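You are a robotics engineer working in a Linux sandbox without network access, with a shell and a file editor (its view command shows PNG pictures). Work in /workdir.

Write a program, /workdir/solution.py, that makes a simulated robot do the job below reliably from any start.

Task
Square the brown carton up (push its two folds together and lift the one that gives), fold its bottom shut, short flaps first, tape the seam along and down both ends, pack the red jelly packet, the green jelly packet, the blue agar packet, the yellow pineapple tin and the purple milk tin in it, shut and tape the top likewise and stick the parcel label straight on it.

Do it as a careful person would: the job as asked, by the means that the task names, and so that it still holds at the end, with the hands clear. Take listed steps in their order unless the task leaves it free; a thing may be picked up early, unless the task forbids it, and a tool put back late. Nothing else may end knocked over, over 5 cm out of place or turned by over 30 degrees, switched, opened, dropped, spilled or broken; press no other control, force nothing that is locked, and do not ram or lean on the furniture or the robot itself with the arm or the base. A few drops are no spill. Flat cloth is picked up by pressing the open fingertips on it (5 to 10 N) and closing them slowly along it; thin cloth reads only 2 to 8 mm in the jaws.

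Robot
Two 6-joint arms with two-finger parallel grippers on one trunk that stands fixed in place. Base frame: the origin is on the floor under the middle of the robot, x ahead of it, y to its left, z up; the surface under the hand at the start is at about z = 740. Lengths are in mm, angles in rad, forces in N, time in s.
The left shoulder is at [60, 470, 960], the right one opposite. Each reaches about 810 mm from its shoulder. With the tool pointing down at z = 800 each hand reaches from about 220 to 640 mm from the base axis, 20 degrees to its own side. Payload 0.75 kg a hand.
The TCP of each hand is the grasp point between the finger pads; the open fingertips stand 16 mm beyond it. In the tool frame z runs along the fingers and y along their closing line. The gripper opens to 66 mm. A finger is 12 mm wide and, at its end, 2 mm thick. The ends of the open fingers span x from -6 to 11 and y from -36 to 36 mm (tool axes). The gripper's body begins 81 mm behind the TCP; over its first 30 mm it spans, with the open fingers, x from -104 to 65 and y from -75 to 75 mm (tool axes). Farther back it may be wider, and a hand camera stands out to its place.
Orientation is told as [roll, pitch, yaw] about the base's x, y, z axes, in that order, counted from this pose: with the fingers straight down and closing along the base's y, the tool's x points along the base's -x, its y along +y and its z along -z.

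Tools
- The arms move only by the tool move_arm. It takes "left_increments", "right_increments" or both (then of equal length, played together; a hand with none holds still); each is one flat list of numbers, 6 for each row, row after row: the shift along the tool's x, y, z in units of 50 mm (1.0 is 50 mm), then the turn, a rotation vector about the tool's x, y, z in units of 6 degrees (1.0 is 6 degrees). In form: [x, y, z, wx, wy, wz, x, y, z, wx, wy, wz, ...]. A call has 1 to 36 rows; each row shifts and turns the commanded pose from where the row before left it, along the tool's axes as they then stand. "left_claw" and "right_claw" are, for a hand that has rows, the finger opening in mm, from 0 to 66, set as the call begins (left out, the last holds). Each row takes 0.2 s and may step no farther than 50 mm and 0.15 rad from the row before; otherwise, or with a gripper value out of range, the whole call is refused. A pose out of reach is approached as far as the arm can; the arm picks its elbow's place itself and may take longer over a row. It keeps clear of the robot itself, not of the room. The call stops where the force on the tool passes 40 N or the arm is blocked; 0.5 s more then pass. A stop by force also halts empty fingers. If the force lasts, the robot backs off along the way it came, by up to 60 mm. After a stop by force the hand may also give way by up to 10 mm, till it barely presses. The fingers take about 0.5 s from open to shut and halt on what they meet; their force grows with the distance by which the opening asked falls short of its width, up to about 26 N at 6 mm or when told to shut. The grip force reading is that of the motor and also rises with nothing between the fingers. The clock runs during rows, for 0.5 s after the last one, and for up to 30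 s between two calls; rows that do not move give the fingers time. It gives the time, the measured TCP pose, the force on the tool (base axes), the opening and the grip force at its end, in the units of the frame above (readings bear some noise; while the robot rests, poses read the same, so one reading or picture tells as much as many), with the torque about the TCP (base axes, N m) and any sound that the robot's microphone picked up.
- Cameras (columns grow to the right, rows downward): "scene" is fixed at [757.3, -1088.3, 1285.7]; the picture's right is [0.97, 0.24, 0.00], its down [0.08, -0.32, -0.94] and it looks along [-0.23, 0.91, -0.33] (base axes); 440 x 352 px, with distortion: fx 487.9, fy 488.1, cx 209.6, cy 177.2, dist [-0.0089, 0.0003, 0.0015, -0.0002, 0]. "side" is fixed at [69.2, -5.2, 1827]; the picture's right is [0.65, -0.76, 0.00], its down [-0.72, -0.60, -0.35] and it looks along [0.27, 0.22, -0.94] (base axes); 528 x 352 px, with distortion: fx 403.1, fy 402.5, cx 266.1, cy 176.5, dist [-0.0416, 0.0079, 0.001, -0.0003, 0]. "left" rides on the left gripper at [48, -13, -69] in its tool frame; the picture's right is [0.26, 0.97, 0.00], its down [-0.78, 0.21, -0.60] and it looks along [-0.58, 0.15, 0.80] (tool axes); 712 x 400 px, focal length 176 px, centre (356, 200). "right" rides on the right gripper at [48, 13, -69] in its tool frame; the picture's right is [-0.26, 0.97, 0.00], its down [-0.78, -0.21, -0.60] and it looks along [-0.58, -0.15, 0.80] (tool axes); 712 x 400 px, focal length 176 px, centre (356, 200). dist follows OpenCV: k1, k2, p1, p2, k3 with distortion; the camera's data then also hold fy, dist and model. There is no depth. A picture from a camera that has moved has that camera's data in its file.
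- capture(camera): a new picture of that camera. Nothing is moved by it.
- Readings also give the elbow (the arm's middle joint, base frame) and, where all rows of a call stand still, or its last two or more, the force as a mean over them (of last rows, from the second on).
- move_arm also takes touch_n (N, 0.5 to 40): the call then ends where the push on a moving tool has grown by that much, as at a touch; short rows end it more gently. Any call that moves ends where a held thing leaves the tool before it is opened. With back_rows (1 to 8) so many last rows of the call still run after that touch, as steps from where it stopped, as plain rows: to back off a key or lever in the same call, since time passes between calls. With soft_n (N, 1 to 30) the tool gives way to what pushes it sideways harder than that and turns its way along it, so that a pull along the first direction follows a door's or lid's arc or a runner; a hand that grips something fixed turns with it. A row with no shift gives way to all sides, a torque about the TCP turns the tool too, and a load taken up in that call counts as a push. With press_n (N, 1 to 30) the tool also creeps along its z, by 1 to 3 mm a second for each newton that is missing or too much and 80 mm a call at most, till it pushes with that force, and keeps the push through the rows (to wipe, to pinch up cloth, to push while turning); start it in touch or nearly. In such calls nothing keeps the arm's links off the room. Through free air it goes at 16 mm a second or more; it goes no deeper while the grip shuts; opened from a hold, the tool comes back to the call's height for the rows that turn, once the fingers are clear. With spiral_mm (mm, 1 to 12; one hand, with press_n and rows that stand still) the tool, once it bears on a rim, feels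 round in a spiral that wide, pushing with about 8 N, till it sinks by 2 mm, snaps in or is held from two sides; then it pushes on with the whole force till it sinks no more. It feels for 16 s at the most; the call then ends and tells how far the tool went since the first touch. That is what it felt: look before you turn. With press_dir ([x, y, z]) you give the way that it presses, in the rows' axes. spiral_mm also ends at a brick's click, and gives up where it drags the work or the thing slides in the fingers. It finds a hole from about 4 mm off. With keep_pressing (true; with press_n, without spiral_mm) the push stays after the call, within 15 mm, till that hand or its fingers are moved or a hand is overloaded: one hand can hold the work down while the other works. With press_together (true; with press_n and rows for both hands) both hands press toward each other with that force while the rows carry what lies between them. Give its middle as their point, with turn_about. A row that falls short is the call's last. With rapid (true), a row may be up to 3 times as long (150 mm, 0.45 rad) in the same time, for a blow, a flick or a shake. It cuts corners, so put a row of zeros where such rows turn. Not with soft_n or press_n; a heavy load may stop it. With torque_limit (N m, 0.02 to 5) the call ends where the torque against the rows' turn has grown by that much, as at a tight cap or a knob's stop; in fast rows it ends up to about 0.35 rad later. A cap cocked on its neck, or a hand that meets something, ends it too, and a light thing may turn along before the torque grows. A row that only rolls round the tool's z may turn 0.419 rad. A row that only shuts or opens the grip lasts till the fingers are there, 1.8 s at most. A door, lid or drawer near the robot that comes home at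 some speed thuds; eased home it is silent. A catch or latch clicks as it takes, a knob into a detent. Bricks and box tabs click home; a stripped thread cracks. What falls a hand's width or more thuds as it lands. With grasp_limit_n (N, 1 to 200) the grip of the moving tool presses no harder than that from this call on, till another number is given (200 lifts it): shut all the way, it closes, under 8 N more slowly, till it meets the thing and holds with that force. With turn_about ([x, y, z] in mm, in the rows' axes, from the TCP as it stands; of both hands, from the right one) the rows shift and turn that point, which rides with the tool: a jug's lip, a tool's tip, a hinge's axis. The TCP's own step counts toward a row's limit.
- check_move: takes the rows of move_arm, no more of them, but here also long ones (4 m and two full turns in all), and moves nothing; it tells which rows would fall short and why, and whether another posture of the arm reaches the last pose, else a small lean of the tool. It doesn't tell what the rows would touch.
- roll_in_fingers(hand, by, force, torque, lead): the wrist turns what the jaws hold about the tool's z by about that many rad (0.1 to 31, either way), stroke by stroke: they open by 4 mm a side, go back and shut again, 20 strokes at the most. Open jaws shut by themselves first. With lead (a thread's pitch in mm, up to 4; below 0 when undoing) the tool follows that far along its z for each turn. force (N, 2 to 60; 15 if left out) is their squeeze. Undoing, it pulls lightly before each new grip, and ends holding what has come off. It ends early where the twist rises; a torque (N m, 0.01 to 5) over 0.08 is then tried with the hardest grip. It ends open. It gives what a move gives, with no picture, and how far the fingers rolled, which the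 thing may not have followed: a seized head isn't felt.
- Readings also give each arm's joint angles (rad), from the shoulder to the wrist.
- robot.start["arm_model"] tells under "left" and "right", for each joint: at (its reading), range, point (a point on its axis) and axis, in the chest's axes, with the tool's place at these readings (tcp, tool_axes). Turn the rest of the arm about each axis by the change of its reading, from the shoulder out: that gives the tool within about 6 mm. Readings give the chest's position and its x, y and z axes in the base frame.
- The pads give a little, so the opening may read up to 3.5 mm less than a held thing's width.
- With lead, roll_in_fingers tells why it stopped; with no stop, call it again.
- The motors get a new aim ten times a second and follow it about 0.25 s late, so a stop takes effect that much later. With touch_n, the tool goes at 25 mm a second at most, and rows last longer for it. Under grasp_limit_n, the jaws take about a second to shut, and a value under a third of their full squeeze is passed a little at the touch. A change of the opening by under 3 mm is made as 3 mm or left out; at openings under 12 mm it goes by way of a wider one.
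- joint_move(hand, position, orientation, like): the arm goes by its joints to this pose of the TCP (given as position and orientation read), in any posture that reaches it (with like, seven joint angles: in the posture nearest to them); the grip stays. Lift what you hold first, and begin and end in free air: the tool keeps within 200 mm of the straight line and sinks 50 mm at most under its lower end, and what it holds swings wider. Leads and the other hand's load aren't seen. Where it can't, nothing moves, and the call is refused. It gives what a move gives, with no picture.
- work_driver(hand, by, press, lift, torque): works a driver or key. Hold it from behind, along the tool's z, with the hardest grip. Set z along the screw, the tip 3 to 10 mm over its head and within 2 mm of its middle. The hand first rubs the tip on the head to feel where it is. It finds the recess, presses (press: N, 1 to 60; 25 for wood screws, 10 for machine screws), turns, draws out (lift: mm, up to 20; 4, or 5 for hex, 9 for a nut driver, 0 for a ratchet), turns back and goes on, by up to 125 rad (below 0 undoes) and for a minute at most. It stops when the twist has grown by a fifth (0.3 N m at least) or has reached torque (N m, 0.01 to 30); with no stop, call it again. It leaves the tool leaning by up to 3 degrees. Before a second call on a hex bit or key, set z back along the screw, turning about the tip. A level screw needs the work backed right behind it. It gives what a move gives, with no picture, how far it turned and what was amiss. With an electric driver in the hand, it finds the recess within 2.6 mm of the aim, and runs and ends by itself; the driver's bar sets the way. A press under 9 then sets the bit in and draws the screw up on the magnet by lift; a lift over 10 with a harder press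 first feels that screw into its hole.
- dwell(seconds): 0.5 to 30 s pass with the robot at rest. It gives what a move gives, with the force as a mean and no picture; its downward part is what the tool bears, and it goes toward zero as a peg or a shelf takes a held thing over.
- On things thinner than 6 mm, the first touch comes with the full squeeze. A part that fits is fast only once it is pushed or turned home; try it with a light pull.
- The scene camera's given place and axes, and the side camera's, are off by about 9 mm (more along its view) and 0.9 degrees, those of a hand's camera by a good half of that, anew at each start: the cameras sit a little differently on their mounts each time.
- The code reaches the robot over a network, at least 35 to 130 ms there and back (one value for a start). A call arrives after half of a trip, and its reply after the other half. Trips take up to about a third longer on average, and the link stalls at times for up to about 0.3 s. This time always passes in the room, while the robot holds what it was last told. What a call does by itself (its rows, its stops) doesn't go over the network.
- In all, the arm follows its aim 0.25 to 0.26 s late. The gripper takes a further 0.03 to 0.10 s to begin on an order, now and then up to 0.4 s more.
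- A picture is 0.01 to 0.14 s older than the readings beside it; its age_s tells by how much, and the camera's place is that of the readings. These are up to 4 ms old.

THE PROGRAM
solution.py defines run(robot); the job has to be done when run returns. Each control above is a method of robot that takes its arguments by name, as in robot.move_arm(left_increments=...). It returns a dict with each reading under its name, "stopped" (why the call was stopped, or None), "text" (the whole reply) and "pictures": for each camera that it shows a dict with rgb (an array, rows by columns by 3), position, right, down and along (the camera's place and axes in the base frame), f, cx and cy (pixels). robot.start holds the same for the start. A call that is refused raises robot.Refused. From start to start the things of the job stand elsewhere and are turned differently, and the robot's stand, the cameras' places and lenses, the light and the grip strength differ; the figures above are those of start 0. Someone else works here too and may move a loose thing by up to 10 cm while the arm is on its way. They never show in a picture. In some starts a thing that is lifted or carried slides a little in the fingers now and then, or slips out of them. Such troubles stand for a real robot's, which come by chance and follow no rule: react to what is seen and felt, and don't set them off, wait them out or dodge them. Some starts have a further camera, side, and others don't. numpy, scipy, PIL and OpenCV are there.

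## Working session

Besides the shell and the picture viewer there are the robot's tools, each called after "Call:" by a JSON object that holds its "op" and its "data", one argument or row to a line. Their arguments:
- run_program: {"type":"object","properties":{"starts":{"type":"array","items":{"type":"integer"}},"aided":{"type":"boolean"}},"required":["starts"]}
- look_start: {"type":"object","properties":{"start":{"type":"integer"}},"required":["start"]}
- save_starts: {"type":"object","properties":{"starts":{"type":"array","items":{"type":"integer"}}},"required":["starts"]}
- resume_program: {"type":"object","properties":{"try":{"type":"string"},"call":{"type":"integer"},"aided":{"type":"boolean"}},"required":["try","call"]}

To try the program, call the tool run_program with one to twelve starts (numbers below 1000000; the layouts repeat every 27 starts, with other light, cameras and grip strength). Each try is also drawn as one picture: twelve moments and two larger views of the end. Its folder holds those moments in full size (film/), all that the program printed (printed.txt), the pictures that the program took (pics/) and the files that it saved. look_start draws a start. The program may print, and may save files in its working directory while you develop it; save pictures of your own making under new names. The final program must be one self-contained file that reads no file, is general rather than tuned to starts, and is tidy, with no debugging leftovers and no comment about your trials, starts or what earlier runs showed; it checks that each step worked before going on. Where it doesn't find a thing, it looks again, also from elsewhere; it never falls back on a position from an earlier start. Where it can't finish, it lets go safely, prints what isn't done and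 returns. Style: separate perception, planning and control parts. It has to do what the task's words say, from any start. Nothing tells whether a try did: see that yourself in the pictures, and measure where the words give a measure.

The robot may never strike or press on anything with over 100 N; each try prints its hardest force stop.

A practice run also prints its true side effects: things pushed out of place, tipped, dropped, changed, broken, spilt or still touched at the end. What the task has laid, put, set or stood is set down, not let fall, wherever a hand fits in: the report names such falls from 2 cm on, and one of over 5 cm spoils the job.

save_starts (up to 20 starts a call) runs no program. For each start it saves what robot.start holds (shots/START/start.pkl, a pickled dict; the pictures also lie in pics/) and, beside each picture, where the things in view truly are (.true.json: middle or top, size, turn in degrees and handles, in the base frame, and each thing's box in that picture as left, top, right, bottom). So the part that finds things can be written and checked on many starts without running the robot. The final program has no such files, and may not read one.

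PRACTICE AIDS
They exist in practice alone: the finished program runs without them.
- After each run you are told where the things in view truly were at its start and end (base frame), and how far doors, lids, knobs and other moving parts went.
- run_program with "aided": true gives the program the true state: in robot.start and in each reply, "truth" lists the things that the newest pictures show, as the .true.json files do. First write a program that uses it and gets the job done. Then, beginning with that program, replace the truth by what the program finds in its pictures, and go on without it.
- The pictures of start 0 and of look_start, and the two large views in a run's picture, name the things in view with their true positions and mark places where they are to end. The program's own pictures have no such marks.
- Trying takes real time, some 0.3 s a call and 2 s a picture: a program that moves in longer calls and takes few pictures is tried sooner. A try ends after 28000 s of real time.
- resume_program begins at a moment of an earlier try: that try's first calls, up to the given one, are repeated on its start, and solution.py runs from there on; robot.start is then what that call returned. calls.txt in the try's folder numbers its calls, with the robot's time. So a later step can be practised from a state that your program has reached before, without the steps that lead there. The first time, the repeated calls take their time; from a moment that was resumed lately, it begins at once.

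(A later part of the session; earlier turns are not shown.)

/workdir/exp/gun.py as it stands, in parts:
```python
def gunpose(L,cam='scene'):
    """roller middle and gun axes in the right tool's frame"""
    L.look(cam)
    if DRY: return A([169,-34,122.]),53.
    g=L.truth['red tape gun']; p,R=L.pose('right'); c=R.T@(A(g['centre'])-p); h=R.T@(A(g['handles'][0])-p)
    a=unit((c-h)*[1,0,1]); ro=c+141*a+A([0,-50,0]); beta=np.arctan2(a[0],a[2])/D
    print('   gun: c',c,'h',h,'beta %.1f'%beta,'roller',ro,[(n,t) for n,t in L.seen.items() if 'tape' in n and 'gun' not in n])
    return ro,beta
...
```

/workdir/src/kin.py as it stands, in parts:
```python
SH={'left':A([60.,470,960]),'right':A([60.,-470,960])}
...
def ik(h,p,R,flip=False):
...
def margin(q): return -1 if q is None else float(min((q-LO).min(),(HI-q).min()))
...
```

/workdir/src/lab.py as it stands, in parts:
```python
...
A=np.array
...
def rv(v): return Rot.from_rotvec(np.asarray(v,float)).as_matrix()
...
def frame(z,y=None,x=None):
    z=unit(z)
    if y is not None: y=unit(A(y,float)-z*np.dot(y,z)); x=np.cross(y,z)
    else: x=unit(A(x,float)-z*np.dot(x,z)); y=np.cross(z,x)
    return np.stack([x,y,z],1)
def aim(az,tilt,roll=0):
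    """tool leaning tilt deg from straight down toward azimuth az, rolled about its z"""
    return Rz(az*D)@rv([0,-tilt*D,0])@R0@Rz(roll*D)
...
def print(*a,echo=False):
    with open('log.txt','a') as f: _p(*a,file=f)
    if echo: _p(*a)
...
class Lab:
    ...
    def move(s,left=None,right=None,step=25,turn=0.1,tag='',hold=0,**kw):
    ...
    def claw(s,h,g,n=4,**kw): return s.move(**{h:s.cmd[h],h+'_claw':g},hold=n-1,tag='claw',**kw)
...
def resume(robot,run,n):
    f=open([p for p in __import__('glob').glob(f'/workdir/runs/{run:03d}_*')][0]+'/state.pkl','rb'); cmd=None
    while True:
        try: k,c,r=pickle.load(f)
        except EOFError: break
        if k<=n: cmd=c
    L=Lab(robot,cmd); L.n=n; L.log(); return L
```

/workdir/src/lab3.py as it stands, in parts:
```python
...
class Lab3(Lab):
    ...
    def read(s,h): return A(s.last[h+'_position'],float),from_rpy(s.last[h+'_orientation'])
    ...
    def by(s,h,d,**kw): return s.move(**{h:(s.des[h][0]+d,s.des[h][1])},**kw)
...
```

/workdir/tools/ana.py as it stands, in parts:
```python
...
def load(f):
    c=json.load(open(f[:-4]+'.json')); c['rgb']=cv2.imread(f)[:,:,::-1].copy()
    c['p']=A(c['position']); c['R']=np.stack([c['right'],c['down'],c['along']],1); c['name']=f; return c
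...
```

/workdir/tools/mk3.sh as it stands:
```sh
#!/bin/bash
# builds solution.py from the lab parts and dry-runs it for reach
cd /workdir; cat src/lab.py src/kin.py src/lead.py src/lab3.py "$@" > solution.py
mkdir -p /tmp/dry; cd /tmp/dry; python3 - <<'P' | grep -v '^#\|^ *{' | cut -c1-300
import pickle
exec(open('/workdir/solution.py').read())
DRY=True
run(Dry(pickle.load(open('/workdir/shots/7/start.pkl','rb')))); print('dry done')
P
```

View /workdir/view/a.png

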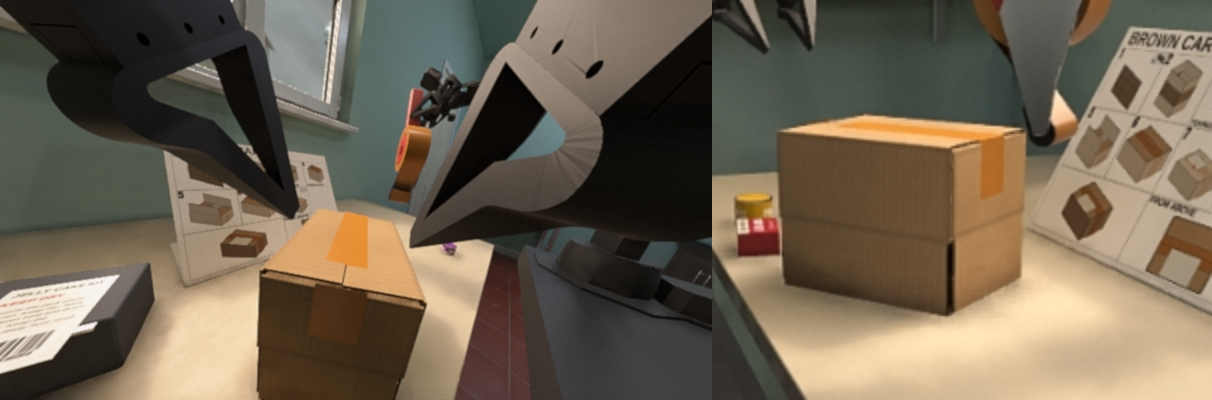

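```bash
cd /workdir; cat > exp/h1.py <<'E'
DRY=False
def job(robot):
    L=resume(robot,53,148); L.load['right']=4; L.com['right']=A([56,10,37.])
    C=A([420.5,7,0.]); yaw=-52; U,V=box(yaw)
    G=A([460,-345,740.]); a,b=box(10); G=G-17*b
    def piv(x,z,pitch,d=-5): R=aim(10,pitch); return (G+x*a+z*Z-R@A([0,0,d]),R)
    L.move(left=((330,260,1020),aim(-60,30)),right=[piv(-141,260,53),piv(-141,232,53)])
    L.load['right']=2
    L.move(right=[piv(-141+211*np.cos(t*D),12+211*np.sin(t*D)+14*np.cos(t*D),max(0,t-37)) for t in (88,75,60,45,30,15,5,1)],step=15); gunpose(L)
    L.load['right']=0
    L.claw('right',55,n=4); L.by('right',Z*150); gunpose(L)
    def hands(C,z,yaw,roll,down,f,out=0):
        U,V=box(yaw); o={}
        for h,s in (('left',1),('right',-1)):
            R=rv(roll*D*U)@frame(s*U,x=-Z)
            R=rv(s*down*D*V)@R
            o[h]=(C+z*Z-s*(108.75+out)*U-R@A([0,0,16]),R,s*f*U)
        return o
    L.hands=hands
    for h in SH: 
        p,R,_=hands(C,930,yaw,-180,35,0,50)[h]
        for fl in (False,True): print(h,fl,np.round(ik(h,p,R,fl),2).tolist())
E
tools/mk3.sh exp/gun.py exp/h1.py
cat > /tmp/fl.py <<'E'
exec(open('/workdir/src/lab.py').read()); exec(open('/workdir/src/kin.py').read())
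Z=A([0,0,1.])
def box(yaw): U=A([np.cos(yaw*D),np.sin(yaw*D),0]); return U,np.cross(Z,U)
def hands(C,z,yaw,roll,down,out=0):
    U,V=box(yaw); o={}
    for h,s in (('left',1),('right',-1)):
        R=rv(s*down*D*V)@rv(roll*D*U)@frame(s*U,x=-Z)
        o[h]=(A([*C,z])-s*(108.75+out)*U-R@A([0,0,16]),R)
    return o
def near(h,p,R,q0):
    c=[q for q in (ik(h,p,R),ik(h,p,R,True)) if q is not None]
    w=lambda q:q0+(q-q0+np.pi)%(2*np.pi)-np.pi
    return min([w(q) for q in c],key=lambda q:np.abs(q-q0).sum())
for r0,r1 in ((180,0),(-180,0),(0,180),(0,-180)):
  for dm,ym in ((0,-85),(30,-85),(35,-60),(35,-46)):
    P=[((405,5),861,-46,r0,35),((405,5),910,-46,r0,35),((405,5),910,ym,r0,dm),((405,5),910,ym,r1,dm),((405,5),910,-46,r1,35),((405,5),795,-46,r1,35)]
    for h in SH:
      for fl in (False,True):
        q=ik(h,*hands(*P[0])[h],fl); Q=[q]
        for a,b in zip(P,P[1:]):
            for k in np.linspace(0,1,19)[1:]:
                x=[A(i)*(1-k)+A(j)*k for i,j in zip(a,b)]; q=near(h,*hands(*x)[h],q); Q.append(q)
        Q=A(Q); m=min(margin(q) for q in Q)
        if m>0: print(r0,r1,dm,ym,h,fl,'margin %.2f minq5 %.2f maxstep %.2f'%(m,np.abs(Q[:,4]).min(),np.abs(np.diff(Q,axis=0)).max()),np.round(Q[0],2).tolist(),np.round(Q[-1],2).tolist())
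E
python3 /tmp/fl.py
```

```text
left False [-0.91, -0.08, 2.42, 3.12, 0.16, 0.02]
left True [-0.91, -0.08, 2.42, -0.02, -0.16, -3.12]Traceback (most recent call last):
  File "<stdin>", line 4, in <module>
  File "<string>", line 244, in run
  File "<string>", line 288, in job
    return _wrapfunc(a, 'round', decimals=decimals, out=out)
    return _wrapit(obj, method, *args, **kwds)
    result = getattr(arr, method)(*args, **kwds)
TypeError: unsupported operand type(s) for *: 'NoneType' and 'float'
Traceback (most recent call last):
  File "/tmp/fl.py", line 22, in <module>
    x=[A(i)*(1-k)+A(j)*k for i,j in zip(a,b)]; q=near(h,*hands(*x)[h],q); Q.append(q)
                                                 ~~~~^^^^^^^^^^^^^^^^^^^
  File "/tmp/fl.py", line 13, in near
    return min([w(q) for q in c],key=lambda q:np.abs(q-q0).sum())
ValueError: min() iterable argument is empty
```

```bash
cd /workdir; ls; ls exp src tools; cat src/lab.py; cat src/kin.py
```

```text
__pycache__
exp
pics
runs
shots
solution.py
src
start0
tools
view
exp:
cal.py
e1.py
e2.py
e3.py
e4.py
e5.py
e6.py
e7.py
e8.py
f1.py
f2.py
f3.py
f4.py
f5.py
f6.py
f7.py
f8.py
f9.py
g1.py
g10.py
g11.py
g12.py
g13.py
g14.py
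g15.py
g16.py
g17.py
g18.py
g2.py
g3.py
g4.py
g5.py
g6.py
g7.py
g8.py
g9.py
gun.py
h1.py
t1.py
t2.py
t3.py
t4.py

src:
kin.py
lab.py
lab2.py
lab3.py
lead.py

tools:
ana.py
calfit.py
fric.py
k.py
lg.sh
lg2.sh
lv.py
mk.sh
mk3.sh
mont.py
pnp.py
reach.py
rect.py
v.py
vs.py
import numpy as np, time, json, os, pickle
from scipy.spatial.transform import Rotation as Rot
np.set_printoptions(precision=1,suppress=True,linewidth=200)
R0=np.diag([-1.,1,-1]); D=np.pi/180
A=np.array
def unit(v): v=np.asarray(v,float); return v/np.linalg.norm(v)
def rv(v): return Rot.from_rotvec(np.asarray(v,float)).as_matrix()
def lg(R): return Rot.from_matrix(R).as_rotvec()
def Rz(a): return rv([0,0,a])
def from_rpy(o): return Rot.from_euler('xyz',o).as_matrix()@R0
def rpy(R): return Rot.from_matrix(R@R0.T).as_euler('xyz').tolist()
def frame(z,y=None,x=None):
    z=unit(z)
    if y is not None: y=unit(A(y,float)-z*np.dot(y,z)); x=np.cross(y,z)
    else: x=unit(A(x,float)-z*np.dot(x,z)); y=np.cross(z,x)
    return np.stack([x,y,z],1)
def aim(az,tilt,roll=0):
    """tool leaning tilt deg from straight down toward azimuth az, rolled about its z"""
    return Rz(az*D)@rv([0,-tilt*D,0])@R0@Rz(roll*D)
_p=print
def print(*a,echo=False):
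    with open('log.txt','a') as f: _p(*a,file=f)
    if echo: _p(*a)
if not os.getcwd().startswith('/workdir/runs'): print=_p
class Lab:
    def __init__(s,robot,cmd=None):
        s.r=robot; s.last=robot.start; s.n=0
        s.cmd={h:s.pose(h) for h in ('left','right')} if cmd is None else cmd
        s.truth={t['name']:t for t in robot.start.get('truth',[])}
    def pose(s,h): return A(s.last[h+'_position'],float),from_rpy(s.last[h+'_orientation'])
    def show(s,tag,hs):
        r=s.last
        for h in hs:
            p,R=s.pose(h); c,C=s.cmd[h]
            print(f"#{s.n} {tag} t={r['time']} {h[0]} p={p} e={p-c} er={lg(R@C.T)/D} F={A(r[h+'_force'])} g={r[h+'_finger_gap']}/{r[h+'_finger_force']} q={np.round(np.delete(r[h+'_joint angles'],2),2).tolist()}", (r['stopped'] or '')[:70], r.get('sound','') )
    def rows(s,h,way,step,turn):
        p,R=s.cmd[h]; out=[]
        for q,Q in way:
            q=A(q,float); w=lg(R.T@Q)
            n=max(1,int(np.ceil(max(np.linalg.norm(q-p)/step,np.linalg.norm(w)/turn)-1e-6)))
            out.append((q,Q,n)); p,R=q,Q
        return out
    def move(s,left=None,right=None,step=25,turn=0.1,tag='',hold=0,**kw):
        ways={h:w for h,w in (('left',left),('right',right)) if w is not None}
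        ways={h:([w] if isinstance(w,tuple) else list(w)) for h,w in ways.items()}
        m=max(len(w) for w in ways.values())
        ways={h:w+[w[-1]]*(m-len(w)) for h,w in ways.items()}
        seg={h:s.rows(h,w,step,turn) for h,w in ways.items()}
        P={h:[] for h in ways}
        for h in ways:
            p,R=s.cmd[h]
            for i in range(m):
                n=max(seg[g][i][2] for g in ways); q,Q,_=seg[h][i]; w=lg(R.T@Q)
                for k in range(1,n+1): P[h].append((p+(q-p)*k/n,R@rv(w*k/n)))
                p,R=q,Q
            P[h]+=[P[h][-1]]*hold
        N=len(next(iter(P.values())))
        for h in ways:
            mg=[max(margin(ik(h,*x)),margin(ik(h,*x,True))) for x in P[h]]
            if min(mg)<0: print('  !! unreachable',h,tag,int(np.argmin(mg)),'of',N,P[h][int(np.argmin(mg))][0])
        for a in range(0,N,36):
            args=dict(kw)
            for h in ways:
                p,R=s.cmd[h]; inc=[]
                for q,Q in P[h][a:a+36]:
                    inc+=list(R.T@(q-p)/50)+list(lg(R.T@Q)/(6*D)); p,R=q,Q
                args[h+'_increments']=[float(x) for x in inc]; s.cmd[h]=(p,R)
            s.last=s.r.move_arm(**args); s.n+=1
            short=[k for k in s.last if 'out of reach' in k]
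            if short:
                print('  !!',[l for l in s.last['text'].split('\n') if 'out of reach' in l])
                for k in short: s.cmd[k.split()[0]]=s.pose(k.split()[0])
            if s.last['stopped']:
                s.show(tag,ways)
                for h in ways: s.cmd[h]=s.pose(h)
                s.log(); return s.last
        s.show(tag,ways); s.log(); return s.last
    def log(s):
        with open('state.pkl','ab') as f: pickle.dump((s.n,s.cmd,{k:v for k,v in s.last.items() if k not in('pictures','truth')}),f)
    def jm(s,h,p,R,like=None,tag='jm'):
        kw={} if like is None else {'like':[float(x) for x in like]}
        try: s.last=s.r.joint_move(hand=h,position=[float(x) for x in p],orientation=rpy(R),**kw)
        except s.r.Refused as e: print('refused',h,p,e); return None
        s.n+=1; s.cmd[h]=(A(p,float),R); s.show(tag,[h]); s.log(); return s.last
    def claw(s,h,g,n=4,**kw): return s.move(**{h:s.cmd[h],h+'_claw':g},hold=n-1,tag='claw',**kw)
    def cap(s,c):
        r=s.r.capture(camera=c); s.n+=1
        s.seen={t['name']:t for t in r.get('truth',[])}; s.truth.update(s.seen); s.log()
        return r['pictures'][c]
    def angles(s):
        print('   ',{n.replace('brown carton ',''):t['now'] for n,t in sorted(s.seen.items()) if 'now' in t},[(n,t['centre'],t['yaw'],t['tilt']) for n,t in s.seen.items() if n in('brown carton','red tape gun')])

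    def settle(s,h,p,R,n=2,**kw):
        for i in range(n):
            m,M=s.pose(h); c,C=s.cmd[h]
            if np.linalg.norm(m-p)<1.5: break
            s.move(**{h:(c+(p-m),rv(lg(R@M.T))@C)},tag='settle',**kw)
    def look(s,*cs):
        seen={}
        for c in cs: s.cap(c); seen.update(s.seen)
        s.seen=seen; s.angles()
def resume(robot,run,n):
    f=open([p for p in __import__('glob').glob(f'/workdir/runs/{run:03d}_*')][0]+'/state.pkl','rb'); cmd=None
    while True:
        try: k,c,r=pickle.load(f)
        except EOFError: break
        if k<=n: cmd=c
    L=Lab(robot,cmd); L.n=n; L.log(); return L
SH={'left':A([60.,470,960]),'right':A([60.,-470,960])}
LO=A([-3.054,-1.815,0.035,-3.054,-1.832,-3.054]); HI=A([3.054,1.2217,3.106,3.054,2.199,3.054])
RC=A([[0,0,1.],[0,1,0],[-1,0,0]])
def Ry(a): return rv([0,a,0])
def Rx(a): return rv([a,0,0])
def canon(h,q7):
    q=np.delete(A(q7,float),2)
    return q*(A([-1,1,1,-1,1,-1]) if h=='left' else 1)
def uncanon(h,q): return np.insert(A(q)*(A([-1,1,1,-1,1,-1]) if h=='left' else 1),2,0.)
def fk(h,q):
    a,s,e,r,p,w=q
    B=Rz(a); el=SH[h]+B@A([305.9*np.sin(s+.196),0,305.9*np.cos(s+.196)])
    F=B@Ry(s+e-np.pi/2); wr=el+300*F[:,0]
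    R=F@Rx(r)@Ry(p)@Rx(w)@RC
    return wr+199.8*R[:,2],R,el,wr
def ik(h,p,R,flip=False):
    d=A(p,float)-199.8*R[:,2]-SH[h]; a=np.arctan2(d[1],d[0]); rr=np.hypot(d[0],d[1]); L=np.linalg.norm(d)
    c=(L*L-305.9**2-300**2)/(2*305.9*300)
    if abs(c)>1: return None
    b=np.arccos(c); s=np.arctan2(rr,d[2])-np.arctan2(300*np.sin(b),305.9+300*np.cos(b))-.196; e=b+.196
    M=(Rz(a)@Ry(s+e-np.pi/2)).T@R@RC.T
    pit=np.arccos(np.clip(M[0,0],-1,1))*(-1 if flip else 1); sg=np.sign(pit) or 1
    r=np.arctan2(sg*M[1,0],-sg*M[2,0]); w=np.arctan2(sg*M[0,1],sg*M[0,2])
    return A([a,s,e,r,pit,w])
def margin(q): return -1 if q is None else float(min((q-LO).min(),(HI-q).min()))
def jac(h,q):
    a,s,e,r,p,w=q; tcp,R,el,wr=fk(h,q); B=Rz(a); F=B@Ry(s+e-np.pi/2)
    ax=[A([0,0,1.]),B[:,1],B[:,1],F[:,0],(F@Rx(r))[:,1],R[:,2]]; pt=[SH[h],SH[h],el,wr,wr,wr]
    return A([np.r_[np.cross(x,tcp-o),x] for x,o in zip(ax,pt)]).T
```

```bash
cd /workdir; cat src/lead.py src/lab3.py; cat tools/mk3.sh; cat exp/gun.py; cat exp/h1.py
```

```text
def lead(h,q,s):
    p,R,el,wr=fk(h,q); ax=jac(h,q)[3:].T; ua=np.sin(q[1]+.196); fa=np.cos(q[1]+q[2]-np.pi/2)
    gz=ax@np.cross(R[:,2],[0,0,-1.]); gx=ax@np.cross(R[:,0],[0,0,-1.])
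    sag=A([0,-17.3*ua-8.9*fa-3.4*gz[1],-6.9*fa-4.9*gz[2],-6.8*gz[3]+3.4*gx[3],-4.2*gz[4]+2*gx[4],0])
    fr=A([2,6.5+13*abs(ua),7+2*gz[2],3.5,3.5,3.5])
    return (sag+fr*s)/1000
def near(h,p,R,q0):
    c=[q for q in (ik(h,p,R),ik(h,p,R,True)) if q is not None]
    if not c: return None
    return min(c,key=lambda q:np.abs(q-q0).sum())
Z=A([0,0,1.]); HANDS=('left','right')
class Fault(Exception): pass
def box(yaw): U=A([np.cos(yaw*D),np.sin(yaw*D),0]); return U,np.cross(Z,U)
def path(P): return {h:[p[h] for p in P] for h in P[0]}
OFF7={'left':A([.42,-.32,.3,-.66,.14,-.1])*D,'right':A([.35,-.17,.51,-.34,-1.48,-.66])*D}
class Lab3(Lab):
    def __init__(s,robot,off=None):
        s.r=robot; s.last=robot.start; s.n=0; s.off=off or OFF7
        s.truth={t['name']:t for t in robot.start.get('truth',[])}
        s.cmd,s.des,s.q,s.fs={},{},{},{}; s.load={h:0. for h in SH}; s.F={h:np.zeros(3) for h in SH}; s.point={h:np.zeros(3) for h in SH}; s.com={h:np.zeros(3) for h in SH}
        for h in SH: s.sync(h)
    def read(s,h): return A(s.last[h+'_position'],float),from_rpy(s.last[h+'_orientation'])
    def joints(s,h): return canon(h,s.last[h+'_joint angles'])+s.off[h]
    def pose(s,h): return fk(h,s.joints(h))[:2]
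    def sync(s,h): s.cmd[h]=s.read(h); s.des[h]=s.pose(h); s.q[h]=s.joints(h); s.fs[h]=np.zeros(6); s.F[h]=np.zeros(3)
    def log(s):
        with open('state.pkl','ab') as f: pickle.dump((s.n,dict(s.cmd),dict({k:v for k,v in s.last.items() if k not in('pictures','truth')},des=s.des,fs=s.fs,q=s.q,load=s.load,F=s.F)),f)
    def show(s,tag,hs):
        r=s.last
        for h in hs:
            p,R=s.pose(h); c,C=s.des[h]
            print(f"#{s.n} {tag} {h[0]} p={np.round(p).astype(int)} e={p-c} er={lg(R@C.T)/D} F={np.round(r[h+'_force']).astype(int)} g={r[h+'_finger_gap']:.0f}/{r[h+'_finger_force']:.0f} q={np.round(s.joints(h),2).tolist()}", (r['stopped'] or '')[:90], *[f'{k}:{v}' for k,v in r.items() if 'sound' in k or 'hear' in k or 'microph' in k])
    def aimat(s,h,q,f,F=None):
        c=q-s.off[h]+lead(h,q,f)
        R=fk(h,q)[1]; F=np.zeros(3) if F is None else F; W=s.load[h]*Z
        c=c+jac(h,q).T@np.r_[F+W,np.cross(R@s.point[h],F)+np.cross(R@s.com[h],W)]/1000/A([75,270,200,75,150,11.])
        return fk(h,c)[:2]
    def jm(s,h,p,R,flip=False,tag='jm'):
        q=ik(h,p,R,flip)
        if margin(q)<0: raise Fault(f'jm unreachable {h} {p} {q}')
        c=s.aimat(h,q,np.zeros(6))
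        s.last=s.r.joint_move(hand=h,position=c[0].tolist(),orientation=rpy(c[1]),like=uncanon(h,q).tolist())
        s.n+=1; s.cmd[h]=c; s.des[h]=(A(p,float),R); s.q[h]=q; s.fs[h]=np.zeros(6); s.show(tag,[h]); s.log()
        if s.last['stopped']: raise Fault(s.last['stopped'])
    def move(s,left=None,right=None,step=25,turn=0.1,tag='',hold=0,may_stop=False,**kw):
        ways={h:([w] if isinstance(w,tuple) else list(w)) for h,w in (('left',left),('right',right)) if w is not None}
        m=max(len(w) for w in ways.values()); ways={h:w+[w[-1]]*(m-len(w)) for h,w in ways.items()}
        cnt=np.ones(m,int)
        for h,w in ways.items():
            p,R=s.des[h]
            for i,(q,Q,*_) in enumerate(w):
                cnt[i]=max(cnt[i],np.ceil(max(np.linalg.norm(A(q)-p)/step,np.linalg.norm(lg(R.T@Q))/turn)-1e-6)); p,R=A(q,float),Q
        P={}
        for h,w in ways.items():
            p,R=s.des[h]; j=s.q[h]; f=s.fs[h]; P[h]=[]; F0=s.F[h]
            for (q,Q,*F),n in zip(w,cnt):
                F=A(F[0],float) if F else np.zeros(3); q=A(q,float); t=lg(R.T@Q)
                for k in range(1,n+1):
                    d=(p+(q-p)*k/n,R@rv(t*k/n)); j2=near(h,*d,j)
                    if margin(j2)<.02 or np.abs(j2-j).max()>.6 or j2[2]<.42: raise Fault(f'ik {h} {tag} {d[0]} {None if j2 is None else np.round(j2,2).tolist()} from {np.round(j,2).tolist()}')
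                    f=np.clip(f+(j2-j)/.004,-1,1); j=j2
                    P[h].append((s.aimat(h,j,f,F0+(F-F0)*k/n),d,j,f))
                p,R,F0=q,Q,F
            s.F[h]=F0
            P[h]+=[P[h][-1]]*hold
        Q={h:[] for h in ways}; prev=dict(s.cmd)
        for i in range(len(P[h])):
            n=int(max(np.ceil(max(np.linalg.norm(P[g][i][0][0]-prev[g][0])/48,np.linalg.norm(lg(prev[g][1].T@P[g][i][0][1]))/.145,1e-3)) for g in ways))
            for g in ways:
                (p,R),(q,S)=prev[g],P[g][i][0]; t=lg(R.T@S); prev[g]=(q,S)
                Q[g]+=[((p+(q-p)*k/n,R@rv(t*k/n)),*P[g][i][1:]) for k in range(1,n+1)]
        P=Q; N=len(P[h])
        for a in range(0,N,36):
            args=dict(kw)
            for h in ways:
                p,R=s.cmd[h]; inc=[]
                for (q,Q),*_ in P[h][a:a+36]:
                    inc+=list(R.T@(q-p)/50)+list(lg(R.T@Q)/(6*D)); p,R=q,Q
                args[h+'_increments']=[float(x) for x in inc]; s.cmd[h],s.des[h],s.q[h],s.fs[h]=P[h][a:a+36][-1]
            s.last=s.r.move_arm(**args); s.n+=1
            short=[l for l in s.last['text'].split('\n') if 'out of reach' in l]
            if short: s.show(tag,ways); raise Fault(str(short))
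            if s.last['stopped']:
                s.show(tag,ways)
                for h in ways: s.sync(h)
                s.log()
                if may_stop: return s.last
                raise Fault(s.last['stopped'])
        s.show(tag,ways); s.log(); return s.last
    def claw(s,h,g,n=4,**kw): return s.move(**{h:(*s.des[h],s.F[h]),h+'_claw':g},hold=n-1,tag='claw',**kw)
    def by(s,h,d,**kw): return s.move(**{h:(s.des[h][0]+d,s.des[h][1])},**kw)
    def wait(s,t): s.last=s.r.dwell(seconds=t); s.n+=1; s.log()
def resume(robot,run,n,off=None):
    f=open(sorted(__import__('glob').glob(f'/workdir/runs/{run:03d}_*'))[0]+'/state.pkl','rb'); L=Lab3(robot,off)
    while True:
        try: k,c,r=pickle.load(f)
        except EOFError: break
        if k<=n: L.cmd,L.des,L.fs,L.q=c,r['des'],r['fs'],r['q']; L.last=r; L.load=r.get('load',L.load); L.F=r.get('F',L.F)
    if 'load' not in L.last:
        for h in SH: L.q[h]=L.q[h]+L.off[h]; L.des[h]=fk(h,L.q[h])[:2]
    L.n=n; L.log(); return L
class Dry:
    """stands in for the robot so that a plan's reach can be checked offline"""
    def __init__(s,last): s.start=last; s.l=dict(last,text='',stopped=None,pictures={c:None for c in('left','right','scene','side')})
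    def __getattr__(s,n): return lambda **k: s.l
def run(robot):
    try: job(robot)
    except Fault as e: print('FAULT',e,echo=True) if print is not _p else _p('FAULT',e)
#!/bin/bash
# builds solution.py from the lab parts and dry-runs it for reach
cd /workdir; cat src/lab.py src/kin.py src/lead.py src/lab3.py "$@" > solution.py
mkdir -p /tmp/dry; cd /tmp/dry; python3 - <<'P' | grep -v '^#\|^ *{' | cut -c1-300
import pickle
exec(open('/workdir/solution.py').read())
DRY=True
run(Dry(pickle.load(open('/workdir/shots/7/start.pkl','rb')))); print('dry done')
P
def gunpose(L,cam='scene'):
    """roller middle and gun axes in the right tool's frame"""
    L.look(cam)
    if DRY: return A([169,-34,122.]),53.
    g=L.truth['red tape gun']; p,R=L.pose('right'); c=R.T@(A(g['centre'])-p); h=R.T@(A(g['handles'][0])-p)
    a=unit((c-h)*[1,0,1]); ro=c+141*a+A([0,-50,0]); beta=np.arctan2(a[0],a[2])/D
    print('   gun: c',c,'h',h,'beta %.1f'%beta,'roller',ro,[(n,t) for n,t in L.seen.items() if 'tape' in n and 'gun' not in n])
    return ro,beta
def stroke(L,C,yaw,pitch=53,RO=A([169,-34,122.])):
    U,V=box(yaw); L.point['right']=RO; L.com['right']=A([56,10,37.]); L.load['right']=4
    def at(u,z,lean,fu=0,fz=0,v=0):
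        R=rv(lean*D*V)@aim(yaw+90,pitch); return (C+u*U+v*V+z*Z-R@RO,R,fu*U+fz*Z)
    def lk(*cams):
        L.seen={}; seen={}
        for c in cams: L.cap(c); seen.update(L.seen)
        if DRY: return
        g=L.truth['red tape gun']; p,R=L.pose('right'); c=A(g['centre']); h=A(g['handles'][0]); d=c-h
        n=unit(np.cross(unit(d),R[:,1])); a=unit(rv(-np.arctan2(16.5,93)*n)@d); b=np.cross(n,a); ro=c+141*a-50*b
        t=L.truth['brown carton']; U2,V2=box(t['yaw']); C2=A([*t['centre'][:2],0])+76.5*V2; B=A([U2,V2,Z]); x=B@(ro-C2); am=R@A([np.sin(pitch*D),0,np.cos(pitch*D)])
        print('   roller',x,'lean %.1f (hand %.1f) side %.1f'%(np.arctan2(-a@U,-a[2])/D,np.arctan2(-am@U,-am[2])/D,np.arcsin(a@V)/D),'box',C2[:2],t['yaw'],t['tilt'],[seen[n]['now'] for n in seen if 'k bottom' in n or 'front bottom' in n],[t for n,t in seen.items() if 'tape' in n and 'gun' not in n],'T',A(L.last['right_wrist_torque'])@V)
    return at,lk
DRY=False
def job(robot):
    L=resume(robot,53,148); L.load['right']=4; L.com['right']=A([56,10,37.])
    C=A([420.5,7,0.]); yaw=-52; U,V=box(yaw)
    G=A([460,-345,740.]); a,b=box(10); G=G-17*b
    def piv(x,z,pitch,d=-5): R=aim(10,pitch); return (G+x*a+z*Z-R@A([0,0,d]),R)
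    L.move(left=((330,260,1020),aim(-60,30)),right=[piv(-141,260,53),piv(-141,232,53)])
    L.load['right']=2
    L.move(right=[piv(-141+211*np.cos(t*D),12+211*np.sin(t*D)+14*np.cos(t*D),max(0,t-37)) for t in (88,75,60,45,30,15,5,1)],step=15); gunpose(L)
    L.load['right']=0
    L.claw('right',55,n=4); L.by('right',Z*150); gunpose(L)
    def hands(C,z,yaw,roll,down,f,out=0):
        U,V=box(yaw); o={}
        for h,s in (('left',1),('right',-1)):
            R=rv(roll*D*U)@frame(s*U,x=-Z)
            R=rv(s*down*D*V)@R
            o[h]=(C+z*Z-s*(108.75+out)*U-R@A([0,0,16]),R,s*f*U)
        return o
    L.hands=hands
    for h in SH: 
        p,R,_=hands(C,930,yaw,-180,35,0,50)[h]
        for fl in (False,True): print(h,fl,np.round(ik(h,p,R,fl),2).tolist())
```

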